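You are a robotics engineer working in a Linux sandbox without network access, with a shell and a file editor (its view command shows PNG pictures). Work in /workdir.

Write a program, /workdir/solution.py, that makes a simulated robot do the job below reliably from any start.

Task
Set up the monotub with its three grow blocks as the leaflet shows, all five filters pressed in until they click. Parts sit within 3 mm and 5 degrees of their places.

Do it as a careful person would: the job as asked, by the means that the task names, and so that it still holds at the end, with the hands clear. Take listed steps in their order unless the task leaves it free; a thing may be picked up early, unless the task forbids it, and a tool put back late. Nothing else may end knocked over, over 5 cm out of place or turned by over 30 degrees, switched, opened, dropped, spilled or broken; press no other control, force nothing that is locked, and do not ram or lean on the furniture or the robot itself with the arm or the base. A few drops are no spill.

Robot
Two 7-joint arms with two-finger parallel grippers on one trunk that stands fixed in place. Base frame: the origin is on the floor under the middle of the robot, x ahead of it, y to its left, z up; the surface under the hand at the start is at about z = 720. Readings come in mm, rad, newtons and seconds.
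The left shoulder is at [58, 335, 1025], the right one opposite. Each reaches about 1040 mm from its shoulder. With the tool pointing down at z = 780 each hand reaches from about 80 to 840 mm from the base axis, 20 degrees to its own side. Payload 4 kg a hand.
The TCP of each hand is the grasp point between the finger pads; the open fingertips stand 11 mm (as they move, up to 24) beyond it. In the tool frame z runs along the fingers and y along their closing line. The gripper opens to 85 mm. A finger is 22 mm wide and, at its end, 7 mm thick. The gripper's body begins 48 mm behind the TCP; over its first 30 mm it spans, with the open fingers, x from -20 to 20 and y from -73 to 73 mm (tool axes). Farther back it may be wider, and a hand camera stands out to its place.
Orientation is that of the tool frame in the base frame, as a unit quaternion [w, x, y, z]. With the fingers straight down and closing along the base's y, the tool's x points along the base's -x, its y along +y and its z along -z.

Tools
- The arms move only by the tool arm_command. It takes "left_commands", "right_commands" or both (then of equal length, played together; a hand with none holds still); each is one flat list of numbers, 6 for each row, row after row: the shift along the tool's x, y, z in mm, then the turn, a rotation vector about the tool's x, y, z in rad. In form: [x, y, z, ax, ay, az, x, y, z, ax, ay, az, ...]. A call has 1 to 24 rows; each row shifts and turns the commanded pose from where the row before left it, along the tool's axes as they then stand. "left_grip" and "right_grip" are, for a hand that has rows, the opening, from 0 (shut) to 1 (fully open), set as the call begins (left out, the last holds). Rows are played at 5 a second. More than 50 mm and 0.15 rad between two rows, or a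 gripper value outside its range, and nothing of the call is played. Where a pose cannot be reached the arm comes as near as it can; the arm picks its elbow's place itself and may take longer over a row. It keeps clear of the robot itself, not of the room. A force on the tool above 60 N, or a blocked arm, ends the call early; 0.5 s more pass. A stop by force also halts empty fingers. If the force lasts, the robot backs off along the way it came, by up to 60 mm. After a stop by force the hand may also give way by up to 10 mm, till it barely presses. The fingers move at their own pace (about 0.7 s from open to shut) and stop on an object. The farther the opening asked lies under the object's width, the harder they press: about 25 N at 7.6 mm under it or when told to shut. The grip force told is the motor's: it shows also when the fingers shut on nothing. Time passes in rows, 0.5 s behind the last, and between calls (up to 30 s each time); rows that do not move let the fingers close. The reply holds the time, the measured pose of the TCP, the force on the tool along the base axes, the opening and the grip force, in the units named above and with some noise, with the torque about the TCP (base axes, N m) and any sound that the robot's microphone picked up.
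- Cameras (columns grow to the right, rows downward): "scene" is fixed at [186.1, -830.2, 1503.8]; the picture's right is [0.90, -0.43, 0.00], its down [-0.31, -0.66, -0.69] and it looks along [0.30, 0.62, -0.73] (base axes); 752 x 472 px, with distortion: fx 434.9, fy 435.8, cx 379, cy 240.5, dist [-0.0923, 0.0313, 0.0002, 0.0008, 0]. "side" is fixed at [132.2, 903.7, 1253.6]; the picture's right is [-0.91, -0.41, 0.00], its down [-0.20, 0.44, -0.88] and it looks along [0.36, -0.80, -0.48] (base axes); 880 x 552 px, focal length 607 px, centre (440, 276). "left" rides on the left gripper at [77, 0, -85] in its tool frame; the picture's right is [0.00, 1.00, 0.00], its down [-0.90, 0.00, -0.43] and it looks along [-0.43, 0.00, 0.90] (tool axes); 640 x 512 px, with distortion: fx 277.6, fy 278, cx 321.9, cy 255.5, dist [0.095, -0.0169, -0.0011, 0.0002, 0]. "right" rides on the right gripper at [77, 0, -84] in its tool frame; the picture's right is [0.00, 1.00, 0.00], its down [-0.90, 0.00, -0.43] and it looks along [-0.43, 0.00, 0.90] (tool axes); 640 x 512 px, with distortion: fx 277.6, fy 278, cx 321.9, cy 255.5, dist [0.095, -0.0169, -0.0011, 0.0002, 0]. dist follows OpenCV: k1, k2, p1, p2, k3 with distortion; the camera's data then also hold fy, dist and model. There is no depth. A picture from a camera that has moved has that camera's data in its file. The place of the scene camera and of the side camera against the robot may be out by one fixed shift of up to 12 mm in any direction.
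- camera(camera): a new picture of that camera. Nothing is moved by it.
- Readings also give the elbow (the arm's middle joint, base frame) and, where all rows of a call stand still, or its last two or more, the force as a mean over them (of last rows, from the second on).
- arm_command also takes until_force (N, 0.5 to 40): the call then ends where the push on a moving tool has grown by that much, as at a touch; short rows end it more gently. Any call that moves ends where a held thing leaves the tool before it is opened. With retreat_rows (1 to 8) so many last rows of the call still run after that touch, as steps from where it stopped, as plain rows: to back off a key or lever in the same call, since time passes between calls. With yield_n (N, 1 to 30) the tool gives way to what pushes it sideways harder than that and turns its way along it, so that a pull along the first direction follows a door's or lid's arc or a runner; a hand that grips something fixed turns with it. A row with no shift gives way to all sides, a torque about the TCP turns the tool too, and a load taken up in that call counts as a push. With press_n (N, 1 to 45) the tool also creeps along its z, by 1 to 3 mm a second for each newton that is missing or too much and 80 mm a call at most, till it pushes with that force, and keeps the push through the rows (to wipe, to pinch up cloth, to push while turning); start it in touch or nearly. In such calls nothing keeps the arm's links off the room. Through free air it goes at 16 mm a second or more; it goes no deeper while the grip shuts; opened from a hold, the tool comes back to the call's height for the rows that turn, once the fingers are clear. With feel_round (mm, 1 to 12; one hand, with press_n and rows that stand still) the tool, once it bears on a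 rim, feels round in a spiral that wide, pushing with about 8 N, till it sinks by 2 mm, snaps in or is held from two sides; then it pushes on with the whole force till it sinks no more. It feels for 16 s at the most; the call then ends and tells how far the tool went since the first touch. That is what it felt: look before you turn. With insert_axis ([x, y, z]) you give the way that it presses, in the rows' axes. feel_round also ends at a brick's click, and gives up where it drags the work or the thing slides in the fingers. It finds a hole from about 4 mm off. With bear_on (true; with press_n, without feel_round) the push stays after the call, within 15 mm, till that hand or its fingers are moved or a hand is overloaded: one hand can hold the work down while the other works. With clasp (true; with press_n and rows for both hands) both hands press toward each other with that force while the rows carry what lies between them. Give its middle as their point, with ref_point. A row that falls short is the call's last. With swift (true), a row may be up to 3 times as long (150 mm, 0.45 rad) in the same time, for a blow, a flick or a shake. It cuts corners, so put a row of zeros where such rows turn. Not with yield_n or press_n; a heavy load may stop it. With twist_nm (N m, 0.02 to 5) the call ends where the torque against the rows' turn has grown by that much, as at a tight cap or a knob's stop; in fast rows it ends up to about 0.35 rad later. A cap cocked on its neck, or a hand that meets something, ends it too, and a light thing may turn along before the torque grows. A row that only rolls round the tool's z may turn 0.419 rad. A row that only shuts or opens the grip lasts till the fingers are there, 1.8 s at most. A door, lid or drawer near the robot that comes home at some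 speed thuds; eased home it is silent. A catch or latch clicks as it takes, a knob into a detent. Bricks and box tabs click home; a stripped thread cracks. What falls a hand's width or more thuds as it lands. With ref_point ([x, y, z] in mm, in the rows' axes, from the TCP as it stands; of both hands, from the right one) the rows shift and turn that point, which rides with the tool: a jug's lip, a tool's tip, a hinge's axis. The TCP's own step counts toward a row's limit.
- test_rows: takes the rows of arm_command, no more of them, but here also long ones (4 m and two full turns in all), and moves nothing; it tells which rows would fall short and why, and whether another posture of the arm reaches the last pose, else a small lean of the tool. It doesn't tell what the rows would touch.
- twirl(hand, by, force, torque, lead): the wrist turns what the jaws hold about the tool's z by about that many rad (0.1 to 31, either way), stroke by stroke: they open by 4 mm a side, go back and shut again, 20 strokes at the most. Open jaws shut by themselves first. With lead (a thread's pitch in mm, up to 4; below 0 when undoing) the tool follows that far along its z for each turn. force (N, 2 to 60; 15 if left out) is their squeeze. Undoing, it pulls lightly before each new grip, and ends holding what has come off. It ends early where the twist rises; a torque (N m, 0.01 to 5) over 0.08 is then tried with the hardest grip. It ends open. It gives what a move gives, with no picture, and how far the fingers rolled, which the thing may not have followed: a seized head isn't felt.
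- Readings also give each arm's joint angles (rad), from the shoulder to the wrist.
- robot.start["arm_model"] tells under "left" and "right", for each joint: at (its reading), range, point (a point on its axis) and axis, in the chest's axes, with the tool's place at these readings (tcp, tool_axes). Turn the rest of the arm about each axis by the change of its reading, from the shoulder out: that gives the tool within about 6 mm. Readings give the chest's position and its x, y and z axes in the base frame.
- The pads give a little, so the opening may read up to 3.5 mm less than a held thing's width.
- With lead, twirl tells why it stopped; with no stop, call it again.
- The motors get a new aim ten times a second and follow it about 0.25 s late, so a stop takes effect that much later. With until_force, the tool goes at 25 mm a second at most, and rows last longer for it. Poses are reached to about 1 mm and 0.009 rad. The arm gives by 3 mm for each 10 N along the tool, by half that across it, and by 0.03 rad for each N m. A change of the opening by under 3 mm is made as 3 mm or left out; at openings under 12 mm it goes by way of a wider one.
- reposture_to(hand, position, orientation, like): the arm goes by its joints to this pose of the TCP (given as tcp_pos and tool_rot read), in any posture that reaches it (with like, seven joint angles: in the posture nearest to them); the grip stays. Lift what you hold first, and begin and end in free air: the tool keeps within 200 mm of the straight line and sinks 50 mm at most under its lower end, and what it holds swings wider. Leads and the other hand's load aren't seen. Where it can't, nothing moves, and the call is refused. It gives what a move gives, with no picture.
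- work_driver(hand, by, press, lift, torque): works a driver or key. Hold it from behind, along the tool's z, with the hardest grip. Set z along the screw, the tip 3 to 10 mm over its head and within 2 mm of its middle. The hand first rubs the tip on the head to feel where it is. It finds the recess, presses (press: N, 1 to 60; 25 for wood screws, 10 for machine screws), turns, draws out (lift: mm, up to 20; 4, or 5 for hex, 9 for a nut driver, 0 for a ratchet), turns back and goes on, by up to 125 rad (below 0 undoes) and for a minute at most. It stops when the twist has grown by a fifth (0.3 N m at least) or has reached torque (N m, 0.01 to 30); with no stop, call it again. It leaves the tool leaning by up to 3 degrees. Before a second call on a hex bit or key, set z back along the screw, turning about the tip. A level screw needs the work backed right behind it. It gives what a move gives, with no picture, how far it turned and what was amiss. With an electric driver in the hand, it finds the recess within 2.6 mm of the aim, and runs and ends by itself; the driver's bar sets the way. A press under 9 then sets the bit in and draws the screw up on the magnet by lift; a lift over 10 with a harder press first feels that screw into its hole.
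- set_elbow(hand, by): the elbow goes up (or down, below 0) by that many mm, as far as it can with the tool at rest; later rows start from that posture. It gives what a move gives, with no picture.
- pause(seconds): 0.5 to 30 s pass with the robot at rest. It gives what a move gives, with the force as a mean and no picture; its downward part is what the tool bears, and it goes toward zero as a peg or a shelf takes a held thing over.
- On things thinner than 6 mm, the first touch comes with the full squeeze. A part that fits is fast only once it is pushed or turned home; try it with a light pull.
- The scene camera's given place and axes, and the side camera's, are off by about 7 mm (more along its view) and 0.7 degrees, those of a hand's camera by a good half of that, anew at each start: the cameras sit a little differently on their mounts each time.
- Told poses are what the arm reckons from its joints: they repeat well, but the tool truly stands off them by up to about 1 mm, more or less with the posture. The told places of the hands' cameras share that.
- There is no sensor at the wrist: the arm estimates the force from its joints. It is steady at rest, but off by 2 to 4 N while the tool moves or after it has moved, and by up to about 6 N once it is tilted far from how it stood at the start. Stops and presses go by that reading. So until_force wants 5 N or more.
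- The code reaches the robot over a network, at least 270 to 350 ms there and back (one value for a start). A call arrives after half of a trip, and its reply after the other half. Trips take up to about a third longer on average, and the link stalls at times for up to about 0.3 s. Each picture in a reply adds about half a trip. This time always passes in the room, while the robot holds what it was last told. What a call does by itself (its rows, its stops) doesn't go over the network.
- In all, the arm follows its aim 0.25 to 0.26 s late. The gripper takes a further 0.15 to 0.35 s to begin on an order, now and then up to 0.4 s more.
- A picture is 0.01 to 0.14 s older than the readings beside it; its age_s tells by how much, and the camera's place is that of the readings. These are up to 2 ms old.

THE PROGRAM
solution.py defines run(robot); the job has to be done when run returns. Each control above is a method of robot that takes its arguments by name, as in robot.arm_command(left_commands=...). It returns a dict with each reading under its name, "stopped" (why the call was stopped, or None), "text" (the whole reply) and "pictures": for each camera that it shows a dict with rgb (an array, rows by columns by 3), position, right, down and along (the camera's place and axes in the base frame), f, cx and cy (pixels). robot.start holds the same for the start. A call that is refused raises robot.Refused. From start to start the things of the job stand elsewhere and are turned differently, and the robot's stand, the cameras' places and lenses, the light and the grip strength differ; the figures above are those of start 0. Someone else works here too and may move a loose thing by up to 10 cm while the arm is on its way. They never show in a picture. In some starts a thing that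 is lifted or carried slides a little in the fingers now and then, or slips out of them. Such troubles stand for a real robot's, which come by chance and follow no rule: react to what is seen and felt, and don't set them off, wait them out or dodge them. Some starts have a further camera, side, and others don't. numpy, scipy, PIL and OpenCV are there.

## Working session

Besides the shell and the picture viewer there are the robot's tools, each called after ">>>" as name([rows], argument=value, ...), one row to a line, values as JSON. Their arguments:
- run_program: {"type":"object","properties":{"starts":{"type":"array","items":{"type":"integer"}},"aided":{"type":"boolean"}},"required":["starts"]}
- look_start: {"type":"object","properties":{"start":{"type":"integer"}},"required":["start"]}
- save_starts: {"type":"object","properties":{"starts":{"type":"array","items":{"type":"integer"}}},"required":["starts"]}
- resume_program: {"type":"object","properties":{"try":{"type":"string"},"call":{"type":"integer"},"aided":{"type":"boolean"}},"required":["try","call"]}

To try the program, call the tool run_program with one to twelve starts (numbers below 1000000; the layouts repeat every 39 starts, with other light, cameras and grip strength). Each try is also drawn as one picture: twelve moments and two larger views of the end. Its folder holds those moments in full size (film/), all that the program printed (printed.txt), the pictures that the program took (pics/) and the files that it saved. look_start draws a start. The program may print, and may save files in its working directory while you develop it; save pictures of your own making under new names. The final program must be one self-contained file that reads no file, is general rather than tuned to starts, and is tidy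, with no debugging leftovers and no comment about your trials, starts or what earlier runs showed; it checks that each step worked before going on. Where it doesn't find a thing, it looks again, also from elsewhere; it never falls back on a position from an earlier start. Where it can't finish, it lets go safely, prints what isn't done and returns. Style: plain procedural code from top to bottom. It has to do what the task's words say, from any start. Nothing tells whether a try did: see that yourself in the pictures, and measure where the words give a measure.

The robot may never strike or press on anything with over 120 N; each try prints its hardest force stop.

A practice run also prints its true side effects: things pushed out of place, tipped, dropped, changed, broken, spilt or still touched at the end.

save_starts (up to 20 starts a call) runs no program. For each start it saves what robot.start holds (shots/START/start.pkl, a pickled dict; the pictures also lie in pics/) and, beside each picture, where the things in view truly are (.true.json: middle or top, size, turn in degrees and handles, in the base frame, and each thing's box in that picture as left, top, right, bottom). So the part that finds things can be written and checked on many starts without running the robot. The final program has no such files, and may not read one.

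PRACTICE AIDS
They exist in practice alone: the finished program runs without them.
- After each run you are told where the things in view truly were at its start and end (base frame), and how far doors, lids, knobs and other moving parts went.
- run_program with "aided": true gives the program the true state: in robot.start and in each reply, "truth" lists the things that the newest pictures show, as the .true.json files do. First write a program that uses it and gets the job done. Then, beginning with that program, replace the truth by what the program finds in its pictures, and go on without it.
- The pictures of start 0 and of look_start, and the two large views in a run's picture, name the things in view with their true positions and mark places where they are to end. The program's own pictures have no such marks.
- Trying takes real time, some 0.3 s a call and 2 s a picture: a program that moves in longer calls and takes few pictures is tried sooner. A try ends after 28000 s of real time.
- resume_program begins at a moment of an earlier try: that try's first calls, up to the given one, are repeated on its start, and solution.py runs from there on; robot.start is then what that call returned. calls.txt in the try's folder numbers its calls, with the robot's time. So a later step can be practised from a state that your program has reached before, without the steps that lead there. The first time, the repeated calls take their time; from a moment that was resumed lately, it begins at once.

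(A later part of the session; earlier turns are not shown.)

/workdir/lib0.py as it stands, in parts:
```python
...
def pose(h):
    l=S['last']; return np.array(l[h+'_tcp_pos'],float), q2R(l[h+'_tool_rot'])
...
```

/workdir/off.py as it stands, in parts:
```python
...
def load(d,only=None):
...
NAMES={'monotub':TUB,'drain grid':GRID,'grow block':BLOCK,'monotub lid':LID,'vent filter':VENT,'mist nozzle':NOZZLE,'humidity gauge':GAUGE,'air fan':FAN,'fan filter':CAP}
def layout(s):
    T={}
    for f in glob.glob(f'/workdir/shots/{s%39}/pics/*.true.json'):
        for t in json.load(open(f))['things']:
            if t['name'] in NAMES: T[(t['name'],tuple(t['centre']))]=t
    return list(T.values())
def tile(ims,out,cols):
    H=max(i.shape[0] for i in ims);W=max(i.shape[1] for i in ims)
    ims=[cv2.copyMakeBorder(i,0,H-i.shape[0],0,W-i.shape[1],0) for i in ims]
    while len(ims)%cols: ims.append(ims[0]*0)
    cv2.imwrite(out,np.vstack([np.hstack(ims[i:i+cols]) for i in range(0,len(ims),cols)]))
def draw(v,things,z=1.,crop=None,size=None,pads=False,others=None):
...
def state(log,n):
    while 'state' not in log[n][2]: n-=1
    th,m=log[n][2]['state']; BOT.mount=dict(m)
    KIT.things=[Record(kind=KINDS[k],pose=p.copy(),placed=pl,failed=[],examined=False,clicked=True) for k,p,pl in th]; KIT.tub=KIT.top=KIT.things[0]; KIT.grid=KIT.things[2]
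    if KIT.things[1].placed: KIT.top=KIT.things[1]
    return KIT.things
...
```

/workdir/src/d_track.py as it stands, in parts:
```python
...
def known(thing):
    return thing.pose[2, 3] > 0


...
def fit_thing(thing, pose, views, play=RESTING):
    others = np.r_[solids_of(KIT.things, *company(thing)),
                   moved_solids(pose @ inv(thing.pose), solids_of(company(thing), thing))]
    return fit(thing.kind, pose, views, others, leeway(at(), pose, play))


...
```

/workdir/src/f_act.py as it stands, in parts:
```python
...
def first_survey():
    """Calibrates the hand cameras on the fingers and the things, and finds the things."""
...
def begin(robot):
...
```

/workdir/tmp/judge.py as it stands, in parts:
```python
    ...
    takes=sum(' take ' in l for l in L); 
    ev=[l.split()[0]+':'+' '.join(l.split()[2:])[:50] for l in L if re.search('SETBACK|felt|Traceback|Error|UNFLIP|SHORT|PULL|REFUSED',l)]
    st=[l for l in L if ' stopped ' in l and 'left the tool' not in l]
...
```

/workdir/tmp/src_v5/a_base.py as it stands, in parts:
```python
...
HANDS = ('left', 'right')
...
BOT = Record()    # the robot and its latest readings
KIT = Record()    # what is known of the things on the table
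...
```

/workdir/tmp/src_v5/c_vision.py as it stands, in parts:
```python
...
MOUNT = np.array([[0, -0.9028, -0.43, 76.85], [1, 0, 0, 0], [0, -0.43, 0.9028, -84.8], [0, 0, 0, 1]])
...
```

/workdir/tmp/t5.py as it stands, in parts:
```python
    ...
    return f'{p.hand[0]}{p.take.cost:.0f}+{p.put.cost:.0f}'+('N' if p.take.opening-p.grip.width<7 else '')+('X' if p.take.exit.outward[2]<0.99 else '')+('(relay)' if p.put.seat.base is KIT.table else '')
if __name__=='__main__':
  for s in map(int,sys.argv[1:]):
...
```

>>> run_program(starts=[207,211,212,213,214,215,216,217,218,219], aided=true)

```text
start 207: the program ran to its end; ended at 951 s after 476 calls; force stops 0; side effects: none; picture: runs/029_start207/film.png
truly, at the start (base frame, mm): monotub middle [490.0, -13.0, 785.0], turned 87.0 degrees; drain grid middle [801.0, 252.0, 740.0], turned -98.0 degrees; grow block middle [413.0, 541.0, 750.0], turned -168.0 degrees; grow block middle [458.0, 417.0, 750.0], turned -96.0 degrees; grow block middle [502.0, 318.0, 750.0], turned -84.0 degrees; monotub lid middle [689.0, -446.0, 740.0], turned -89.0 degrees; humidity gauge middle [664.0, -181.0, 733.0], turned -1.0 degrees; mist nozzle middle [477.0, -198.0, 742.0], turned 99.0 degrees; air fan middle [479.0, -532.0, 732.0], turned 57.0 degrees; vent filter middle [553.0, 185.0, 738.0], turned -37.0 degrees; vent filter middle [430.0, 201.0, 738.0], turned 6.0 degrees; vent filter middle [414.0, -224.0, 738.0], turned 7.0 degrees; vent filter middle [569.0, -254.0, 738.0], turned -54.0 degrees; fan filter middle [438.0, -339.0, 729.0], turned 79.0 degrees
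truly, at the end (base frame, mm): monotub middle [491.0, -10.0, 785.0], turned 87.0 degrees; drain grid middle [491.0, -9.0, 744.0], turned -93.0 degrees; grow block middle [488.0, -93.0, 762.0], turned 87.0 degrees; grow block middle [496.0, 74.0, 762.0], turned -93.0 degrees; grow block middle [491.0, -10.0, 762.0], turned -93.0 degrees; monotub lid middle [491.0, -9.0, 860.0], turned -93.0 degrees; humidity gauge middle [537.0, 76.0, 859.0], turned 100.0 degrees; mist nozzle middle [447.0, 81.0, 867.0], turned 141.0 degrees; air fan middle [486.0, -94.0, 866.0], turned 176.0 degrees; vent filter middle [544.0, 146.0, 812.0], turned -3.0 degrees; vent filter middle [454.0, 150.0, 812.0], turned -2.0 degrees; vent filter middle [528.0, -170.0, 812.0], turned 0.0 degrees; vent filter middle [438.0, -165.0, 812.0], turned -2.0 degrees; fan filter middle [486.0, -94.0, 881.0], turned 137.0 degrees
Looking again, as the grow block slipped out of the fingers.
The monotub is set up.
cpu 125.4 calls 476

start 211: the program ran to its end; ended at 1014 s after 474 calls; force stops 0; side effects: none; picture: runs/029_start211/film.png
truly, at the start (base frame, mm): monotub middle [500.0, 0.0, 785.0], turned -90.0 degrees; drain grid middle [789.0, 132.0, 740.0], turned 142.0 degrees; grow block middle [694.0, 451.0, 750.0], turned 90.0 degrees; grow block middle [485.0, 483.0, 750.0], turned -84.0 degrees; grow block middle [450.0, 340.0, 750.0], turned 71.0 degrees; monotub lid middle [703.0, -387.0, 740.0], turned -90.0 degrees; humidity gauge middle [486.0, -337.0, 733.0], turned 11.0 degrees; mist nozzle middle [544.0, -447.0, 742.0], turned 159.0 degrees; air fan middle [462.0, -539.0, 732.0], turned -142.0 degrees; vent filter middle [422.0, 198.0, 738.0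], turned -56.0 degrees; vent filter middle [533.0, 245.0, 738.0], turned -59.0 degrees; vent filter middle [410.0, -270.0, 738.0], turned -33.0 degrees; vent filter middle [491.0, -238.0, 738.0], turned -27.0 degrees; fan filter middle [414.0, -433.0, 729.0], turned -78.0 degrees
truly, at the end (base frame, mm): monotub middle [501.0, 1.0, 785.0], turned -90.0 degrees; drain grid middle [501.0, 1.0, 744.0], turned 90.0 degrees; grow block middle [501.0, -81.0, 762.0], turned 90.0 degrees; grow block middle [502.0, 84.0, 762.0], turned -90.0 degrees; grow block middle [501.0, 1.0, 762.0], turned 90.0 degrees; monotub lid middle [501.0, 1.0, 860.0], turned -90.0 degrees; humidity gauge middle [543.0, 88.0, 859.0], turned -77.0 degrees; mist nozzle middle [452.0, 89.0, 867.0], turned -144.0 degrees; air fan middle [500.0, -84.0, 866.0], turned 0.0 degrees; vent filter middle [456.0, 159.0, 812.0], turned 175.0 degrees; vent filter middle [546.0, 159.0, 812.0], turned 180.0 degrees; vent filter middle [456.0, -157.0, 812.0], turned 0.0 degrees; vent filter middle [546.0, -157.0, 812.0], turned 179.0 degrees; fan filter middle [500.0, -84.0, 881.0], turned -35.0 degrees
Looking again, as the grow block slipped out of the fingers.
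The monotub is set up.
cpu 116.3 calls 474

start 212: the program ran to its end; ended at 863 s after 438 calls; force stops 0; side effects: none; picture: runs/029_start212/film.png
truly, at the start (base frame, mm): monotub middle [518.0, -112.0, 785.0], turned 85.0 degrees; drain grid middle [812.0, 252.0, 740.0], turned 128.0 degrees; grow block middle [511.0, 423.0, 750.0], turned 94.0 degrees; grow block middle [514.0, 285.0, 750.0], turned -58.0 degrees; grow block middle [786.0, -93.0, 750.0], turned -29.0 degrees; monotub lid middle [765.0, -420.0, 740.0], turned 89.0 degrees; humidity gauge middle [498.0, -412.0, 733.0], turned 89.0 degrees; mist nozzle middle [503.0, -528.0, 742.0], turned -6.0 degrees; air fan middle [595.0, -457.0, 732.0], turned 24.0 degrees; vent filter middle [457.0, 151.0, 738.0], turned -40.0 degrees; vent filter middle [579.0, 143.0, 738.0], turned -23.0 degrees; vent filter middle [481.0, -334.0, 738.0], turned -56.0 degrees; vent filter middle [589.0, -365.0, 738.0], turned 9.0 degrees; fan filter middle [619.0, -686.0, 729.0], turned 114.0 degrees
truly, at the end (base frame, mm): monotub middle [520.0, -114.0, 785.0], turned 85.0 degrees; drain grid middle [521.0, -115.0, 744.0], turned 85.0 degrees; grow block middle [513.0, -197.0, 762.0], turned 85.0 degrees; grow block middle [528.0, -32.0, 762.0], turned -95.0 degrees; grow block middle [520.0, -115.0, 762.0], turned -96.0 degrees; monotub lid middle [521.0, -115.0, 860.0], turned 85.0 degrees; humidity gauge middle [472.0, -199.0, 859.0], turned -51.0 degrees; mist nozzle middle [563.0, -207.0, 867.0], turned 34.0 degrees; air fan middle [528.0, -30.0, 866.0], turned 85.0 degrees; vent filter middle [489.0, 47.0, 812.0], turned 174.0 degrees; vent filter middle [579.0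, 39.0, 812.0], turned 174.0 degrees; vent filter middle [460.0, -267.0, 812.0], turned 174.0 degrees; vent filter middle [550.0, -275.0, 812.0], turned 174.0 degrees; fan filter middle [528.0, -30.0, 881.0], turned -174.0 degrees
The monotub is set up.
cpu 90.2 calls 438

start 213: the program ran to its end; ended at 1050 s after 501 calls; force stops 0; side effects: none; picture: runs/029_start213/film.png
truly, at the start (base frame, mm): monotub middle [479.0, -22.0, 785.0], turned -105.0 degrees; drain grid middle [739.0, 356.0, 740.0], turned -16.0 degrees; grow block middle [317.0, 503.0, 750.0], turned -176.0 degrees; grow block middle [380.0, 316.0, 750.0], turned 48.0 degrees; grow block middle [747.0, 42.0, 750.0], turned 152.0 degrees; monotub lid middle [589.0, -387.0, 740.0], turned -93.0 degrees; humidity gauge middle [392.0, -572.0, 733.0], turned 2.0 degrees; mist nozzle middle [426.0, -367.0, 742.0], turned -119.0 degrees; air fan middle [294.0, -378.0, 732.0], turned 19.0 degrees; vent filter middle [307.0, 142.0, 738.0], turned -39.0 degrees; vent filter middle [403.0, 189.0, 738.0], turned -27.0 degrees; vent filter middle [316.0, -280.0, 738.0], turned -9.0 degrees; vent filter middle [431.0, -283.0, 738.0], turned -45.0 degrees; fan filter middle [299.0, -508.0, 729.0], turned 158.0 degrees; leaflet middle [821.0, -277.0, 853.0], turned -89.0 degrees
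truly, at the end (base frame, mm): monotub middle [481.0, -21.0, 785.0], turned -105.0 degrees; drain grid middle [480.0, -21.0, 744.0], turned -105.0 degrees; grow block middle [460.0, -101.0, 762.0], turned 75.0 degrees; grow block middle [502.0, 59.0, 762.0], turned 75.0 degrees; grow block middle [480.0, -22.0, 762.0], turned 75.0 degrees; monotub lid middle [482.0, -20.0, 860.0], turned -105.0 degrees; humidity gauge middle [546.0, 54.0, 859.0], turned -88.0 degrees; mist nozzle middle [457.0, 78.0, 867.0], turned -91.0 degrees; air fan middle [460.0, -102.0, 866.0], turned 75.0 degrees; vent filter middle [478.0, 143.0, 812.0], turned -15.0 degrees; vent filter middle [565.0, 120.0, 812.0], turned -15.0 degrees; vent filter middle [397.0, -162.0, 812.0], turned 162.0 degrees; vent filter middle [484.0, -185.0, 812.0], turned 161.0 degrees; fan filter middle [460.0, -102.0, 881.0], turned -128.0 degrees
The monotub is set up.
cpu 129.7 calls 501

start 214: the program ran to its end; ended at 898 s after 477 calls; force stops 0; side effects: none; picture: runs/029_start214/film.png
truly, at the start (base frame, mm): monotub middle [681.0, -11.0, 785.0], turned -62.0 degrees; drain grid middle [877.0, 370.0, 740.0], turned 26.0 degrees; grow block middle [614.0, 589.0, 750.0], turned -92.0 degrees; grow block middle [611.0, 365.0, 750.0], turned 2.0 degrees; grow block middle [491.0, 299.0, 750.0], turned 1.0 degrees; monotub lid middle [783.0, -350.0, 740.0], turned -90.0 degrees; humidity gauge middle [589.0, -384.0, 733.0], turned -6.0 degrees; mist nozzle middle [520.0, -378.0, 742.0], turned -11.0 degrees; air fan middle [605.0, -480.0, 732.0], turned 16.0 degrees; vent filter middle [562.0, 212.0, 738.0], turned -15.0 degrees; vent filter middle [622.0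, 266.0, 738.0], turned -26.0 degrees; vent filter middle [565.0, -269.0, 738.0], turned -24.0 degrees; vent filter middle [638.0, -242.0, 738.0], turned -20.0 degrees; fan filter middle [490.0, -231.0, 729.0], turned -2.0 degrees
truly, at the end (base frame, mm): monotub middle [680.0, -9.0, 785.0], turned -62.0 degrees; drain grid middle [681.0, -9.0, 744.0], turned 118.0 degrees; grow block middle [642.0, 63.0, 762.0], turned -63.0 degrees; grow block middle [718.0, -83.0, 762.0], turned -61.0 degrees; grow block middle [681.0, -9.0, 762.0], turned 118.0 degrees; monotub lid middle [680.0, -9.0, 860.0], turned -62.0 degrees; humidity gauge middle [675.0, 88.0, 859.0], turned 83.0 degrees; mist nozzle middle [594.0, 45.0, 867.0], turned -75.0 degrees; air fan middle [720.0, -85.0, 866.0], turned 118.0 degrees; vent filter middle [646.0, 152.0, 812.0], turned 30.0 degrees; vent filter middle [567.0, 109.0, 812.0], turned -153.0 degrees; vent filter middle [794.0, -127.0, 812.0], turned 28.0 degrees; vent filter middle [714.0, -170.0, 812.0], turned -152.0 degrees; fan filter middle [720.0, -85.0, 881.0], turned 27.0 degrees
The monotub is set up.
cpu 74.2 calls 477

start 215: the program ran to its end; ended at 887 s after 446 calls; force stops 0; side effects: none; picture: runs/029_start215/film.png
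truly, at the start (base frame, mm): monotub middle [603.0, 134.0, 785.0], turned 1.0 degrees; drain grid middle [788.0, 432.0, 740.0], turned 84.0 degrees; grow block middle [603.0, 629.0, 750.0], turned -89.0 degrees; grow block middle [510.0, 518.0, 750.0], turned 127.0 degrees; grow block middle [545.0, 383.0, 750.0], turned 95.0 degrees; monotub lid middle [731.0, -321.0, 740.0], turned -94.0 degrees; humidity gauge middle [466.0, -96.0, 733.0], turned -43.0 degrees; mist nozzle middle [459.0, -407.0, 742.0], turned -124.0 degrees; air fan middle [543.0, -478.0, 732.0], turned 11.0 degrees; vent filter middle [505.0, 303.0, 738.0], turned -35.0 degrees; vent filter middle [607.0, 293.0, 738.0], turned -45.0 degrees; vent filter middle [507.0, -221.0, 738.0], turned -55.0 degrees; vent filter middle [565.0, -154.0, 738.0], turned -59.0 degrees; fan filter middle [551.0, -298.0, 729.0], turned 109.0 degrees
truly, at the end (base frame, mm): monotub middle [574.0, 139.0, 785.0], turned 2.0 degrees; drain grid middle [575.0, 138.0, 744.0], turned 2.0 degrees; grow block middle [492.0, 135.0, 762.0], turned -178.0 degrees; grow block middle [658.0, 140.0, 762.0], turned 2.0 degrees; grow block middle [576.0, 139.0, 762.0], turned 2.0 degrees; monotub lid middle [575.0, 140.0, 860.0], turned 2.0 degrees; humidity gauge middle [486.0, 178.0, 859.0], turned -104.0 degrees; mist nozzle middle [490.0, 86.0, 867.0], turned 149.0 degrees; air fan middle [660.0, 143.0, 866.0], turned 92.0 degrees; vent filter middle [734.0, 99.0, 812.0], turned 92.0 degrees; vent filter middle [731.0, 189.0, 812.0], turned -86.0 degrees; vent filter middle [415.0, 178.0, 812.0], turned -88.0 degrees; vent filter middle [418.0, 88.0, 812.0], turned 92.0 degrees; fan filter middle [660.0, 143.0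, 881.0], turned 97.0 degrees
The monotub is set up.
cpu 85.7 calls 446

start 216: the program ran to its end; ended at 1124 s after 550 calls; force stops 0; side effects: none; picture: runs/029_start216/film.png
truly, at the start (base frame, mm): monotub middle [550.0, -150.0, 785.0], turned -90.0 degrees; drain grid middle [925.0, 90.0, 740.0], turned -61.0 degrees; grow block middle [493.0, 401.0, 750.0], turned -22.0 degrees; grow block middle [500.0, 269.0, 750.0], turned -99.0 degrees; grow block middle [601.0, 172.0, 750.0], turned -94.0 degrees; monotub lid middle [734.0, -505.0, 740.0], turned -91.0 degrees; humidity gauge middle [754.0, -216.0, 733.0], turned 92.0 degrees; mist nozzle middle [525.0, -334.0, 742.0], turned 147.0 degrees; air fan middle [491.0, -699.0, 732.0], turned -158.0 degrees; vent filter middle [588.0, 27.0, 738.0], turned -24.0 degrees; vent filter middle [685.0, 64.0, 738.0], turned -10.0 degrees; vent filter middle [443.0, -363.0, 738.0], turned -49.0 degrees; vent filter middle [545.0, -422.0, 738.0], turned -51.0 degrees; fan filter middle [577.0, -684.0, 729.0], turned -14.0 degrees
truly, at the end (base frame, mm): monotub middle [553.0, -150.0, 785.0], turned -90.0 degrees; drain grid middle [553.0, -148.0, 744.0], turned -91.0 degrees; grow block middle [553.0, -67.0, 762.0], turned -91.0 degrees; grow block middle [552.0, -231.0, 762.0], turned -90.0 degrees; grow block middle [552.0, -150.0, 762.0], turned -90.0 degrees; monotub lid middle [553.0, -150.0, 860.0], turned -90.0 degrees; humidity gauge middle [597.0, -63.0, 859.0], turned 163.0 degrees; mist nozzle middle [504.0, -62.0, 867.0], turned 146.0 degrees; air fan middle [553.0, -235.0, 866.0], turned 0.0 degrees; vent filter middle [509.0, 9.0, 812.0], turned 178.0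 degrees; vent filter middle [599.0, 8.0, 812.0], turned 179.0 degrees; vent filter middle [507.0, -307.0, 812.0], turned 0.0 degrees; vent filter middle [597.0, -308.0, 812.0], turned 176.0 degrees; fan filter middle [553.0, -235.0, 881.0], turned -152.0 degrees
Looking again, as the drain grid slipped out of the fingers.
Looking again, as the grow block slipped out of the fingers.
Looking again, as the fan filter slipped out of the fingers.
The monotub is set up.
cpu 113.3 calls 550

start 217: the program ran to its end; ended at 2889 s after 999 calls; force stops 0; side effects: none; picture: runs/029_start217/film.png
truly, at the start (base frame, mm): monotub middle [479.0, -86.0, 785.0], turned 0.0 degrees; drain grid middle [721.0, 248.0, 740.0], turned 80.0 degrees; grow block middle [362.0, 425.0, 750.0], turned -16.0 degrees; grow block middle [403.0, 272.0, 750.0], turned -100.0 degrees; grow block middle [400.0, 164.0, 750.0], turned -87.0 degrees; monotub lid middle [628.0, -459.0, 740.0], turned -91.0 degrees; humidity gauge middle [427.0, -505.0, 733.0], turned -146.0 degrees; mist nozzle middle [364.0, -695.0, 742.0], turned -5.0 degrees; air fan middle [396.0, -605.0, 732.0], turned -71.0 degrees; vent filter middle [349.0, 50.0, 738.0], turned -24.0 degrees; vent filter middle [512.0, 73.0, 738.0], turned -49.0 degrees; vent filter middle [353.0, -275.0, 738.0], turned -50.0 degrees; vent filter middle [443.0, -428.0, 738.0], turned -38.0 degrees; fan filter middle [436.0, -333.0, 729.0], turned 72.0 degrees
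truly, at the end (base frame, mm): monotub middle [479.0, -86.0, 785.0], turned -1.0 degrees; drain grid middle [479.0, -85.0, 744.0], turned 0.0 degrees; grow block middle [362.0, 425.0, 750.0], turned -16.0 degrees; grow block middle [480.0, -85.0, 762.0], turned -180.0 degrees; grow block middle [400.0, 159.0, 750.0], turned -91.0 degrees; monotub lid middle [628.0, -459.0, 740.0], turned -91.0 degrees; humidity gauge middle [427.0, -505.0, 733.0], turned -146.0 degrees; mist nozzle middle [364.0, -695.0, 742.0], turned -5.0 degrees; air fan middle [396.0, -605.0, 732.0], turned -71.0 degrees; vent filter middle [349.0, 50.0, 738.0], turned -24.0 degrees; vent filter middle [512.0, 73.0, 738.0], turned -49.0 degrees; vent filter middle [353.0, -275.0, 738.0], turned -50.0 degrees; vent filter middle [443.0, -428.0, 738.0], turned -38.0 degrees; fan filter middle [436.0, -333.0, 729.0], turned 72.0 degrees
Looking again, as the grow block is not as it was.
Looking again, as the grow block is not as it was.
Looking again, as no grow block is found that can be brought to its place.
Looking again, as no grow block is found that can be brought to its place.
Looking again, as no grow block is found that can be brought to its place.
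Looking again, as no grow block is found that can be brought to its place.
Looking again, as no grow block is found that can be brought to its place.
Looking again, as no grow block is found that can be brought to its place.
Looking again, as no grow block is found that can be brought to its place.
Looking again, as the way was blocked.
Looking again, as no grow block is found that can be brought to its place.
Looking again, as no grow block is found that can be brought to its place.
Stopping, as the grow block could not be put in its place.
Not in place: lid, grow block, grow block, vent filter, vent filter, vent filter, vent filter, mist nozzle, humidity gauge, fan, fan filter.
cpu 574.5 calls 999

start 218: the program ran to its end; ended at 903 s after 437 calls; force stops 0; side effects: none; picture: runs/029_start218/film.png
truly, at the start (base frame, mm): monotub middle [501.0, -86.0, 785.0], turned -171.0 degrees; drain grid middle [717.0, 244.0, 740.0], turned 42.0 degrees; grow block middle [324.0, 491.0, 750.0], turned 100.0 degrees; grow block middle [367.0, 402.0, 750.0], turned -91.0 degrees; grow block middle [351.0, 300.0, 750.0], turned -105.0 degrees; monotub lid middle [583.0, -400.0, 740.0], turned -90.0 degrees; humidity gauge middle [365.0, -412.0, 733.0], turned -56.0 degrees; mist nozzle middle [376.0, -603.0, 742.0], turned 83.0 degrees; air fan middle [413.0, -665.0, 732.0], turned 1.0 degrees; vent filter middle [397.0, 149.0, 738.0], turned -16.0 degrees; vent filter middle [326.0, 212.0, 738.0], turned -34.0 degrees; vent filter middle [363.0, -283.0, 738.0], turned -42.0 degrees; vent filter middle [381.0, -340.0, 738.0], turned -13.0 degrees; fan filter middle [365.0, -499.0, 729.0], turned -98.0 degrees
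truly, at the end (base frame, mm): monotub middle [505.0, -88.0, 785.0], turned -172.0 degrees; drain grid middle [506.0, -89.0, 744.0], turned 8.0 degrees; grow block middle [424.0, -101.0, 762.0], turned 8.0 degrees; grow block middle [587.0, -75.0, 762.0], turned 9.0 degrees; grow block middle [505.0, -89.0, 762.0], turned -172.0 degrees; monotub lid middle [505.0, -87.0, 860.0], turned 8.0 degrees; humidity gauge middle [412.0, -58.0, 859.0], turned -47.0 degrees; mist nozzle middle [425.0, -149.0, 867.0], turned 136.0 degrees; air fan middle [589.0, -76.0, 866.0], turned 98.0 degrees; vent filter middle [655.0, -21.0, 812.0], turned -78.0 degrees; vent filter middle [342.0, -66.0, 812.0], turned 99.0 degrees; vent filter middle [355.0, -155.0, 812.0], turned 98.0 degrees; vent filter middle [668.0, -110.0, 812.0], turned 100.0 degrees; fan filter middle [589.0, -76.0, 881.0], turned -148.0 degrees
The monotub is set up.
cpu 95.1 calls 437

start 219: the program ran to its end; ended at 1079 s after 524 calls; force stops 0; side effects: none; picture: runs/029_start219/film.png
truly, at the start (base frame, mm): monotub middle [570.0, 43.0, 785.0], turned 178.0 degrees; drain grid middle [796.0, 344.0, 740.0], turned 151.0 degrees; grow block middle [689.0, 571.0, 750.0], turned -62.0 degrees; grow block middle [516.0, 504.0, 750.0], turned 39.0 degrees; grow block middle [532.0, 366.0, 750.0], turned -100.0 degrees; monotub lid middle [735.0, -317.0, 740.0], turned -95.0 degrees; humidity gauge middle [550.0, -338.0, 733.0], turned -79.0 degrees; mist nozzle middle [540.0, -113.0, 742.0], turned 149.0 degrees; air fan middle [562.0, -587.0, 732.0], turned 15.0 degrees; vent filter middle [459.0, 246.0, 738.0], turned -21.0 degrees; vent filter middle [518.0,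 222.0, 738.0], turned -56.0 degrees; vent filter middle [497.0, -169.0, 738.0], turned -30.0 degrees; vent filter middle [650.0, -119.0, 738.0], turned 10.0 degrees; fan filter middle [523.0, -507.0, 729.0], turned 175.0 degrees
truly, at the end (base frame, mm): monotub middle [569.0, 47.0, 785.0], turned 178.0 degrees; drain grid middle [569.0, 46.0, 744.0], turned -2.0 degrees; grow block middle [487.0, 50.0, 762.0], turned 179.0 degrees; grow block middle [652.0, 43.0, 762.0], turned -2.0 degrees; grow block middle [569.0, 46.0, 762.0], turned 178.0 degrees; monotub lid middle [569.0, 48.0, 860.0], turned -1.0 degrees; humidity gauge middle [482.0, 93.0, 859.0], turned -82.0 degrees; mist nozzle middle [480.0, 0.0, 867.0], turned 162.0 degrees; air fan middle [653.0, 46.0, 866.0], turned 88.0 degrees; vent filter middle [413.0, 96.0, 812.0], turned -96.0 degrees; vent filter middle [728.0, 87.0, 812.0], turned 88.0 degrees; vent filter middle [726.0, -3.0, 812.0], turned 88.0 degrees; vent filter middle [410.0, 6.0, 812.0], turned -91.0 degrees; fan filter middle [653.0, 46.0, 881.0], turned -114.0 degrees
Looking again, as the vent filter cannot be put in its place as it is held.
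The monotub is set up.
cpu 104.5 calls 524
```

```bash
cd /workdir; export OPENBLAS_NUM_THREADS=1; cp -r src tmp/src_v6; sed -i 's/SHORT|PULL/SHORT|EASE|PULL/' tmp/judge.py; python3 tmp/judge.py 'runs/029*'
```

```text
029_start207 takes 15 rises 9 stops 0 | G1.0 B1.5 B1.8 B0.0 V0.6 V0.4 V0.4 V0.5 L1.0 N1.4 H0.9 F0.6 C0.6
      ['78:SETBACK the grow block slipped out of the fingers']
029_start211 takes 14 rises 3 stops 1 | G0.0 B0.5 B1.1 B0.0 V0.0 V0.0 V0.0 V0.0 L0.0 N1.0 H1.0 F1.0 C1.0
      ['79:SETBACK the grow block slipped out of the fingers']
029_start212 takes 14 rises 1 stops 0 | G1.4 B0.8 B0.8 B1.0 V0.3 V0.6 V1.5 V1.1 L1.4 N0.1 H0.5 F0.5 C0.5
029_start213 takes 15 rises 5 stops 2 | G1.0 B0.5 B0.5 B1.4 V0.5 V0.4 V0.4 V0.5 L1.4 N0.5 H0.7 F0.1 C0.1
      ['328:UNFLIP right [ 2.54 -0.54 2.65 2.36 0.03 0.43 2.03', '331:REFUSED', '367:UNFLIP right [ 2.33 -0.48 2. 2.26 0.4 0.56 0.72]']
029_start214 takes 13 rises 1 stops 0 | G1.0 B1.1 B1.4 B1.0 V0.6 V1.0 V0.4 V0.6 L0.0 N0.6 H0.9 F1.0 C1.0
029_start215 takes 13 rises 0 stops 1 | G1.4 B1.2 B2.4 B2.0 V0.8 V0.8 V0.7 V0.6 L1.4 N1.5 H1.0 F0.1 C0.1
      ['113:PULL left [-30. -1. 0.]']
029_start216 takes 16 rises 7 stops 0 | G2.0 B0.5 B1.8 B1.0 V1.4 V1.0 V1.4 V1.0 L0.0 N1.0 H2.2 F0.0 C0.0
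      ['22:SETBACK the drain grid slipped out of the fingers', '83:SETBACK the grow block slipped out of the fingers', '481:SETBACK the fan filter slipped out of the fingers']
029_start217 takes 5 rises 90 stops 1 | G1.0 B510.7/a15/z-12!! B1.4 B243.6/a90/z-12!! V92.3/z-74!! V171.6/z-74!! V150.4/z-74!! V323.9/z-74!! L401.7/a90/z-120!! N345.4/z-125!! H162.8/z-126!! F238.5/a20/z-134!! C197.8/z-152!!
      ['116:SETBACK the grow block is not as it was', '163:SETBACK the grow block is not as it was', '193:UNFLIP right [-0.81 -0.65 -1.76 2.33 -0.2 0.91 -1.', '205:SHORT left 39 3 [ 1.44 0.66 -0.05 1.58 0.55 0.51 -', '206:SHORT left 39 3 [ 1.44 0.66 -0.05 1.58 0.55 0.51 -', '225:UNFLIP right [-2.64 -0.73 -1.7 2.12 -0.75 1.33 0.3', '233:SHORT left 37 3 [ 1.42 0.67 -0.08 1.58 0.59 0.51 -', '234:SHORT left 37 3 [ 1.42 0.67 -0.08 1.58 0.59 0.51 -', '245:UNFLIP right [-0.83 -0.63 -1.8 2.32 -0.17 0.91 -1.', '252:SETBACK no grow block is found that can be brought', '269:SHORT right 62 64 [-1.35 0.27 -1.7 2.53 0.63 0.66 ', '269:EASE right 7 0', '271:SHORT right 42 42 [-1.06 0.38 -1.85 2.53 0.77 0.93', '271:EASE right 13 0']
029_start218 takes 14 rises 2 stops 0 | G1.4 B1.7 B1.5 B1.0 V0.5 V0.6 V0.5 V0.6 L1.0 N0.3 H0.3 F0.8 C0.8
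029_start219 takes 14 rises 4 stops 5 | G1.0 B0.5 B1.2 B1.0 V1.5 V0.7 V0.8 V1.6 L1.0 N0.5 H1.5 F1.1 C1.1
      ['277:SETBACK the vent filter cannot be put in its place']
```

```bash
cd /workdir; export OPENBLAS_NUM_THREADS=1; awk '($1>=72 && $1<=252)' runs/029_start217/log.txt | cut -c1-230 | grep -v "tumble\|speckles\|locate vent\|locate lid\|locate fan\|locate hum\|locate mist\|CONTENT\|trim" | head -62
```

```text
72 t182 in hand grow block (-0.0 0.0 0.1 | 0.2 0.1 0.0) 0.85 66
77 t190 lowered (-0.1 -0.1 0.2 | -0.0 0.4 -0.2) [-0.9 -0.4  1.2]
81 t195 locate tub (0.2 0.4 -0.0 | 0.0 -0.0 0.0) 0.81 444
81 t195 SITS grow block (1.4 2.2 0.4 | 0.3 -0.2 -0.4) 0.94 66
81 t195 LEVEL grow block (1.2 2.1 -0.0 | 0.0 -0.0 -0.4) 0.94 66
81 t195 take grow block right [-91.   0.   0.] 0.3 70
84 t207 locate grow block (-1.1 -1.7 0.0 | 0.0 0.0 0.6) 0.91 66
86 t210 locate grow block (0.2 -0.5 -0.0 | 0.0 0.0 0.1) 0.84 66
88 t213 locate grow block (-0.0 -0.3 -0.0 | 0.0 0.0 0.0) 0.79 66
89 t216 width 54.8
91 t218 in hand grow block (0.1 0.0 0.5 | 0.2 0.3 -0.1) 0.77 66
93 t223 locate tub (-1.3 -1.6 -0.0 | 0.0 -0.0 0.6) 0.73 408
93 t223 in hand grow block (0.0 0.0 -0.3 | 0.1 -0.2 -0.0) 0.74 66
93 t223 FILLED (-1.3 -1.7 -0.0 | 0.0 -0.0 0.7)
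93 t223 put grow block [-90.  -0.   0.] 0.1
96 t231 in hand grow block (-0.0 0.0 0.1 | 0.1 0.2 0.0) 0.77 66
107 t247 lowered (-0.3 0.5 0.2 | -0.1 0.1 0.3) [ 0.7 -0.7 -2.4]
111 t252 locate tub (0.2 0.0 -0.0 | 0.0 0.0 -0.0) 0.8 442
111 t252 SITS grow block (-0.0 0.5 1.4 | 0.8 -0.1 0.4) 0.89 66
111 t252 LEVEL grow block (-0.1 0.1 0.0 | 0.0 0.0 0.3) 0.9 66
111 t252 take grow block right [-90.  20.  -0.] 25.4 70
113 t258 locate grow block (2.4 4.5 -0.0 | -0.0 0.0 1.0) 0.06 31
113 t258 search grow block None
116 t263 locate grow block (-4.7 -1.5 -0.0 | 0.0 -0.0 -1.9) 0.15 32
116 t263 search grow block None
116 t263 SETBACK the grow block is not as it was
130 t287 locate tub (-0.5 0.8 -0.0 | -0.0 0.0 0.0) 0.72 853
130 t287 locate grow block (0.9 -9.8 -0.0 | -0.0 -0.0 0.3) 0.4 74
130 t287 search grow block None
130 t287 search mist nozzle ('(363.3 -693.9 720.0 | 0.0 0.0 -0.5)', (0.64), (1.36), 91)
130 t287 sightings [(0.34, array([478., -84., 750.])), (0.33, array([ 306., -192.,  816.])), (0.31, array([ 306., -226.,  816.])), (0.3, array([480., -84., 783.])), (0.28, array([ 308., -512.,  816.])), (0.28, array([ 290., -486.,
139 t321 search grow block None
148 t346 search grow block None
157 t372 search grow block None
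157 t372 take grow block right [-89.  20.  -4.] 24.6 70
160 t385 locate grow block (-7.7 0.6 -0.0 | -0.0 -0.0 -0.1) 0.35 54
160 t385 search grow block None
163 t389 locate grow block (-5.0 1.6 -0.0 | 0.0 -0.0 -0.6) 0.36 54
163 t389 search grow block None
163 t389 SETBACK the grow block is not as it was
177 t414 locate tub (0.5 -0.1 0.0 | -0.0 -0.0 0.0) 0.66 1282
177 t414 search vent filter ('(349.2 54.6 720.0 | -0.0 -0.0 115.5)', (0.43), (0.9), 194)
177 t414 search vent filter ('(508.0 78.0 720.0 | -0.0 0.0 69.6)', (0.54), (1.1), 281)
177 t414 search fan filter ('(435.4 -332.6 720.0 | -0.0 0.0 0.8)', (0.66), (1.33), 178)
177 t414 sightings [(0.52, array([ 278., -376.,  750.])), (0.48, array([ 278., -342.,  750.])), (0.47, array([ 278., -410.,  750.])), (0.41, array([ 304., -352.,  783.])), (0.4, array([ 306., -386.,  783.])), (0.4, array([ 278., -
189 t466 search grow block None
193 t481 UNFLIP right [-0.81 -0.65 -1.76  2.33 -0.2   0.91 -1.83]
200 t503 search grow block None
205 t524 SHORT left 39 3 [ 1.44  0.66 -0.05  1.58  0.55  0.51 -0.91]
206 t525 SHORT left 39 3 [ 1.44  0.66 -0.05  1.58  0.55  0.51 -0.91]
213 t543 search grow block None
213 t543 sightings [(0.5, array([ 278., -376.,  750.])), (0.47, array([ 278., -410.,  750.])), (0.46, array([ 278., -342.,  750.])), (0.4, array([ 280., -444.,  750.])), (0.39, array([ 304., -352.,  783.])), (0.39, array([ 306., -
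225 t592 search grow block None
225 t592 UNFLIP right [-2.64 -0.73 -1.7   2.12 -0.75  1.33  0.3 ]
233 t621 SHORT left 37 3 [ 1.42  0.67 -0.08  1.58  0.59  0.51 -0.94]
234 t622 SHORT left 37 3 [ 1.42  0.67 -0.08  1.58  0.59  0.51 -0.94]
241 t640 search grow block None
245 t656 UNFLIP right [-0.83 -0.63 -1.8   2.32 -0.17  0.91 -1.88]
252 t679 search grow block None
252 t679 SETBACK no grow block is found that can be brought to its place
```

```bash
cd /workdir; export OPENBLAS_NUM_THREADS=1; cat off.py; awk '($1<=72)' runs/029_start217/log.txt | grep -E "grow block" | cut -c1-150 | head -30; ls runs/029_start217/pics | sed -n '1,3p'
```

```text
"""offline helpers"""
import sys, os, glob, pickle, json, time
import numpy as np, cv2
src=''.join(open(f).read() for f in sorted(glob.glob('/workdir/src/*.py')))
exec(compile(src,'src','exec'))
np.set_printoptions(precision=2,suppress=True,linewidth=220)
def note(*a): print(*a)
def reset(start):
    BOT.tool={}; BOT.heard=''; BOT.gain={h:np.ones(3) for h in HANDS}; BOT.mount={h:MOUNT.copy() for h in HANDS}; keep(start)
def load(d,only=None):
    log=pickle.load(open(d+'/log.pkl','rb')); reset(log[0][2])
    files={c:sorted(glob.glob(f'{d}/pics/*_{c}.png')) for c in HANDS}; idx={c:0 for c in HANDS}; out=[]; truth={}
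    for n,(name,kw,r) in enumerate(log):
        if 'left_tcp_pos' in r: keep(r)
        for c,p in r['pictures'].items():
            if c not in HANDS or idx[c]>=len(files[c]): continue
            f=files[c][idx[c]]; idx[c]+=1
            if only is not None and n not in only: continue
            p=dict(p,rgb=cv2.imread(f)[:,:,::-1]); v=view_of(c,p); v.file=f; v.call=n; v.truth=r.get('truth'); v.reply=BOT.reply; out.append(v)
    return out,log
NAMES={'monotub':TUB,'drain grid':GRID,'grow block':BLOCK,'monotub lid':LID,'vent filter':VENT,'mist nozzle':NOZZLE,'humidity gauge':GAUGE,'air fan':FAN,'fan filter':CAP}
def layout(s):
    T={}
    for f in glob.glob(f'/workdir/shots/{s%39}/pics/*.true.json'):
        for t in json.load(open(f))['things']:
            if t['name'] in NAMES: T[(t['name'],tuple(t['centre']))]=t
    return list(T.values())
def tile(ims,out,cols):
    H=max(i.shape[0] for i in ims);W=max(i.shape[1] for i in ims)
    ims=[cv2.copyMakeBorder(i,0,H-i.shape[0],0,W-i.shape[1],0) for i in ims]
    while len(ims)%cols: ims.append(ims[0]*0)
    cv2.imwrite(out,np.vstack([np.hstack(ims[i:i+cols]) for i in range(0,len(ims),cols)]))
def draw(v,things,z=1.,crop=None,size=None,pads=False,others=None):
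    sets=[seen_edges(v,t.kind,t.pose,solids_of(others or things,t)) for t in things]+([moved_edges(v.tool,PAD_STRIPS)] if pads else [])
    E=np.concatenate(sets); im=np.clip(v.image[:,:,::-1]*1.15,0,255).astype(np.uint8); lo=np.zeros(2); hi=np.array([640,512.])
    if len(E):
        uv=project(v,E[:,0]); o,w,_=compare(v,E,1.5)
        if crop: lo=np.maximum(uv.min(0)-crop,0); hi=np.minimum(uv.max(0)+crop,hi); z=size/max(hi-lo)
    im=cv2.warpAffine(im,np.array([[z,0,-lo[0]*z],[0,z,-lo[1]*z]]),tuple(((hi-lo)*z).astype(int)),flags=cv2.INTER_CUBIC)
    if len(E):
        for q,ww in zip(uv,w): cv2.circle(im,tuple(np.round((q-lo)*z*8).astype(int)),9,(0,255,0) if ww>0.2 else (0,0,255),-1,cv2.LINE_AA,3)
    return im
def show(T): return f'{T[:3,3].round(1)} {Rotation.from_matrix(T[:3,:3]).as_euler("ZYX",degrees=True).round(1)}'
def truth_pose(t):
    k=NAMES[t['name']]; c=t['centre']
    return at(c[0],c[1],t['foot_top_z'][0])@rz(t['yaw'])
def match(kind,pose,T):
    c=[t for t in T if NAMES[t['name']] is kind]
    t=min(c,key=lambda t:norm(np.array(t['centre'][:2])-pose[:2,3])); P=truth_pose(t)
    per=kind.period or 1e-6
    return pose[:3,3]-P[:3,3],(heading(pose[:3,0])-t['yaw']+per/2)%per-per/2
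KINDS={k.name:k for k in NAMES.values()}
def state(log,n):
    while 'state' not in log[n][2]: n-=1
    th,m=log[n][2]['state']; BOT.mount=dict(m)
    KIT.things=[Record(kind=KINDS[k],pose=p.copy(),placed=pl,failed=[],examined=False,clicked=True) for k,p,pl in th]; KIT.tub=KIT.top=KIT.things[0]; KIT.grid=KIT.things[2]
    if KIT.things[1].placed: KIT.top=KIT.things[1]
    return KIT.things
def overlay(d,calls,out='tmp/a.png',cols=2,z=1.2):
    views,log=load(d,set(calls)); ims=[]
    for v in views:
        th=state(log,min(v.call+1,len(log)-1)); ims.append(draw(v,[t for t in th if t.pose[2,3]>0],z))
    tile(ims,out,cols)
def tail(d,pat='',skip='search|survey'):
    import re
    for l in open(d+'/log.txt'):
        if re.search(pat,l) and not re.search(skip,l): print(l.rstrip()[:170])
11 t20 search grow block ('(409.3 274.7 720.0 | -0.0 -0.0 82.9)', (0.45), (0.96), 205)
11 t20 search grow block ('(273.4 -389.9 720.0 | -0.0 0.0 0.3)', (0.43), (0.89), 112)
11 t20 search grow block ('(273.6 -423.4 720.0 | -0.0 0.0 0.2)', (0.47), (0.88), 86)
11 t20 survey [('tub', '(478.7 -85.4 720.0 | -0.0 -0.0 -0.5)'), ('lid', '(627.1 -457.9 720.0 | 0.0 -0.0 -91.4)'), ('drain grid', '(718.1 250.2 720.0 |
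46 t122 take grow block left [171.   0.  -0.] 13.3 70
49 t132 locate grow block (-2.9 7.2 -0.0 | -0.0 0.0 -1.5) 0.87 66
51 t135 locate grow block (-0.4 -0.8 -0.0 | -0.0 0.0 0.4) 0.71 66
51 t135 search grow block ('(401.6 272.3 720.0 | 0.0 0.0 79.5)', (0.7), (1.26), 66)
54 t140 locate grow block (2.1 2.6 -0.0 | -0.0 -0.0 -0.5) 0.93 66
58 t148 locate grow block (-2.2 -2.9 -0.0 | 0.0 -0.0 0.4) 0.58 66
58 t148 search grow block ('(401.8 271.2 720.0 | 0.0 -0.0 79.6)', (0.6), (1.05), 66)
61 t153 locate grow block (3.7 3.3 -0.0 | 0.0 -0.0 0.1) 0.94 66
66 t163 in hand grow block (4.5 0.3 2.1 | 0.6 -0.8 0.4) 0.9 66
69 t174 in hand grow block (0.0 0.0 -0.6 | 0.1 0.0 -0.0) 0.9 66
69 t174 put grow block [90.  1.  1.] 0.8
72 t182 in hand grow block (-0.0 0.0 0.1 | 0.2 0.1 0.0) 0.85 66
000_left.json
000_left.png
000_right.json
```

```bash
cd /workdir; export OPENBLAS_NUM_THREADS=1; awk '($1<=11)' runs/029_start217/log.txt | cut -c1-110 | grep -v survey; for s in 217 218 216; do grep " survey " runs/029_start$s/log.txt | sed 's/.*\] \[/[/'; done; python3 - <<'E'
from off import *
views,log=load('runs/029_start217',set(range(0,12))); ims=[]
th=state(log,12)
for v in views[2:8]: ims.append(draw(v,[t for t in th if t.pose[2,3]>0],0.8))
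print([(v.call,v.hand) for v in views],BOT.gain)
tile(ims,'tmp/a.png',3)
E
```

```text
11 t20 search tub ('(479.1 -85.3 720.0 | -0.0 -0.0 -0.2)', (0.47), (0.88), 1718)
11 t20 search lid ('(627.4 -457.8 720.0 | 0.0 -0.0 -91.4)', (0.77), (1.57), 1473)
11 t20 search drain grid ('(716.3 251.9 720.0 | -0.0 0.0 79.9)', (0.4), (1.06), 1023)
11 t20 search grow block ('(409.3 274.7 720.0 | -0.0 -0.0 82.9)', (0.45), (0.96), 205)
11 t20 search grow block ('(273.4 -389.9 720.0 | -0.0 0.0 0.3)', (0.43), (0.89), 112)
11 t20 search grow block ('(273.6 -423.4 720.0 | -0.0 0.0 0.2)', (0.47), (0.88), 86)
11 t20 search vent filter ('(442.0 -428.3 720.0 | 0.0 -0.0 -99.3)', (0.92), (1.69), 265)
11 t20 search vent filter ('(351.9 -274.7 720.0 | 0.0 0.0 -111.9)', (0.79), (1.32), 208)
11 t20 search vent filter ('(354.3 55.8 720.0 | -0.0 0.0 93.5)', (0.54), (1.02), 246)
11 t20 search vent filter ('(514.0 75.6 720.0 | 0.0 -0.0 58.7)', (0.4), (1.02), 295)
11 t20 search mist nozzle ('(363.4 -693.4 720.0 | 0.0 -0.0 -0.6)', (0.69), (1.46), 185)
11 t20 search humidity gauge ('(426.8 -504.6 720.0 | 0.0 -0.0 0.5)', (0.93), (1.57), 247)
11 t20 search fan ('(395.8 -603.8 720.0 | -0.0 0.0 19.3)', (0.72), (1.46), 201)
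11 t20 search fan filter ('(435.4 -332.0 720.0 | -0.0 0.0 0.9)', (0.66), (1.37), 397)
11 t20 take drain grid left [169.   9.   0.] 14.9 30
['(-2.6 1.6 7.8 | -0.8 -0.7 0.6)', '(-1.4 -2.4 8.2 | -0.2 0.2 -0.1)']
['(1.6 -2.5 -1.7 | -0.0 0.3 0.3)', '(0.4 0.4 -0.5 | 0.2 0.2 -0.1)']
['(1.0 -1.5 7.8 | -0.0 0.1 0.2)', '(3.1 -0.3 2.1 | 0.3 -0.2 0.0)']
[(0, 'right'), (0, 'left'), (3, 'left'), (4, 'right'), (6, 'left'), (7, 'right'), (9, 'left'), (11, 'right')] {'left': array([1.1 , 1.04, 0.97]), 'right': array([1.21, 1.16, 1.11])}
```

View /workdir/tmp/a.png

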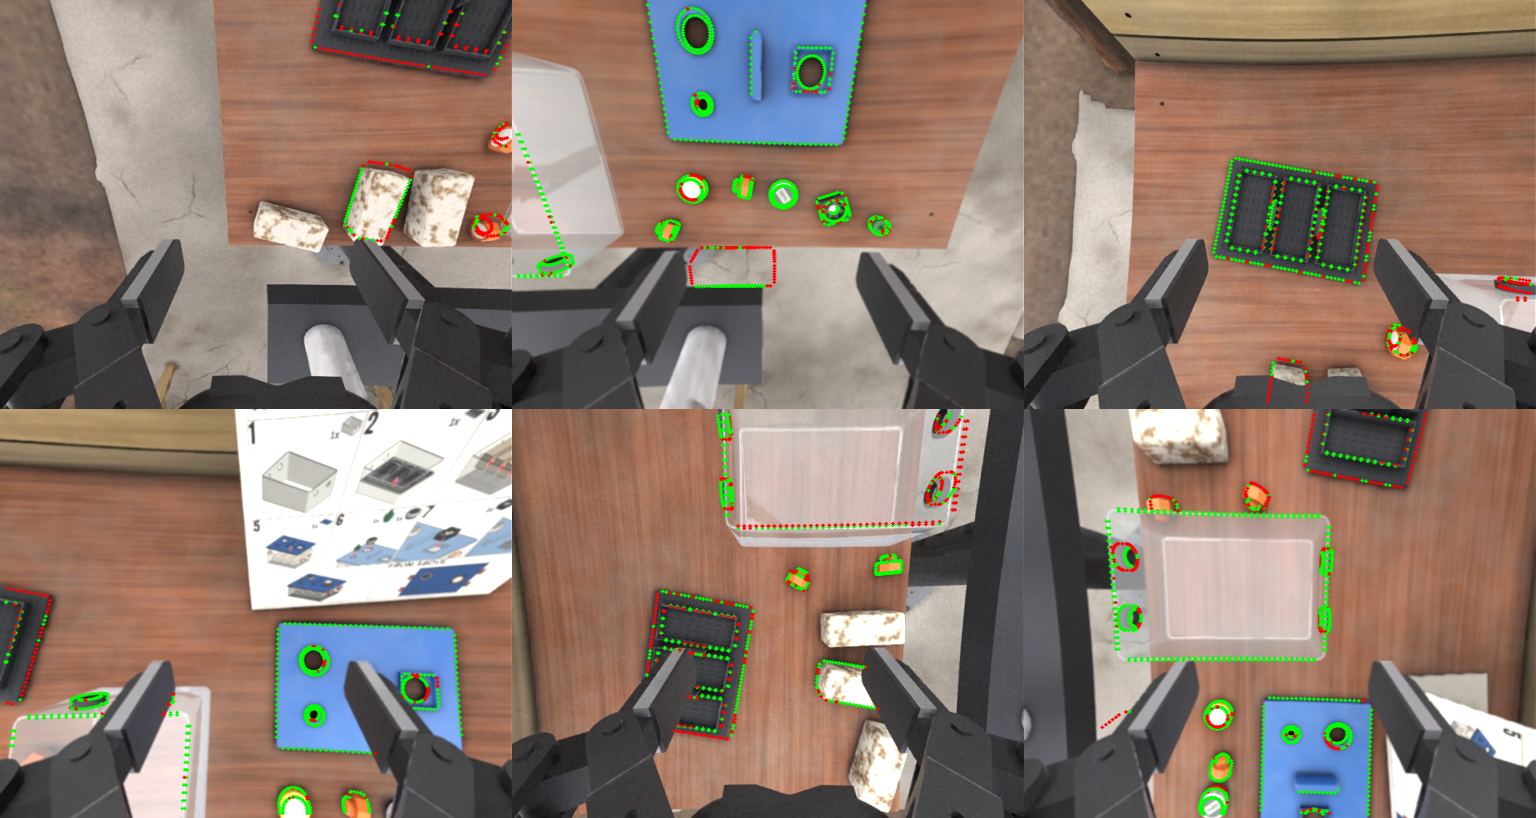

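```bash
cd /workdir; export OPENBLAS_NUM_THREADS=1; cat > tmp/surv.py <<'E'
"""replays the first survey on recorded pictures; prints shares and errors against the layout's truth"""
import sys; sys.path.insert(0,'/workdir')
import off
from off import *
def replay(d,mount_error=None,quiet=True):
    log=pickle.load(open(d+'/log.pkl','rb'))
    cams=[n for n,(nm,kw,r) in enumerate(log) if nm=='camera'][:6]
    views,log=load(d,set(cams))
    class Rb: start=dict(log[0][2],pictures={h:dict(log[0][2]['pictures'][h],rgb=cv2.imread(f'{d}/pics/000_{h}.png')[:,:,::-1]) for h in HANDS})
    off.begin(Rb); n=[0]
    def tour(): n[0]+=1; return list(views)
    off.tour=tour
    if quiet: off.note=lambda *a:None
    t0=time.process_time(); off.first_survey(); dt=time.process_time()-t0
    T=layout(int(d.split('start')[-1])); out=[]
    for t in KIT.things:
        if not off.known(t): out.append((t.kind.name,0,999)); continue
        r=off.fit_thing(t,t.pose,views)
        e=min([norm(np.array(u['centre'][:2])-t.pose[:2,3]) for u in T if NAMES[u['name']] is t.kind] or [0])
        out.append((t.kind.name,r.share,e))
    return out,n[0],dt,views
def runs():
    D={}
    for d in sorted(glob.glob('runs/0[2-9]*_start*')+glob.glob('runs/01[5-9]_start*')):
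        if os.path.exists(d+'/log.pkl') and os.path.exists(d+'/pics/000_left.png'): D[int(d.split('start')[-1])]=d
    return [D[k] for k in sorted(D)]
def line(d):
    try: out,n,dt,_=replay(d)
    except Exception as e: return f'{d[5:]} ERR {e!r}'
    m=[Rotation.from_matrix((inv(MOUNT)@BOT.mount[h])[:3,:3]).as_rotvec(degrees=True) for h in HANDS]
    return '%s tours %d cpu %.0f big %s blocks %s small %.2f worst %.1f rot %.1f %.1f'%(d[5:],n,dt,' '.join('%.2f'%o[1] for o in out[:3]),' '.join('%.2f'%o[1] for o in out[3:6]),min(o[1] for o in out[6:]),max(o[2] for o in out),norm(m[0]),norm(m[1]))
if __name__=='__main__':
    from multiprocessing import Pool
    cv2.setNumThreads(1)
    with Pool(2) as p:
        for l in p.imap(line,sys.argv[1:] or runs()): print(l,flush=True)
E
python3 -c "
import sys; sys.path.insert(0,'tmp')
from surv import *
print(len(runs()))"; python3 tmp/surv.py runs/029_start217 runs/029_start218; (python3 tmp/surv.py > tmp/surv0.txt 2>&1 &) ; sleep 500; wc -l tmp/surv0.txt
```

```text
70
029_start217 tours 1 cpu 33 big 0.71 0.90 0.58 blocks 0.65 0.66 0.62 small 0.55 worst 602.0 rot 1.2 0.4
029_start218 tours 1 cpu 33 big 0.81 0.90 0.65 blocks 0.88 0.89 0.81 small 0.68 worst 1.4 rot 0.4 0.3
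26 tmp/surv0.txt
```

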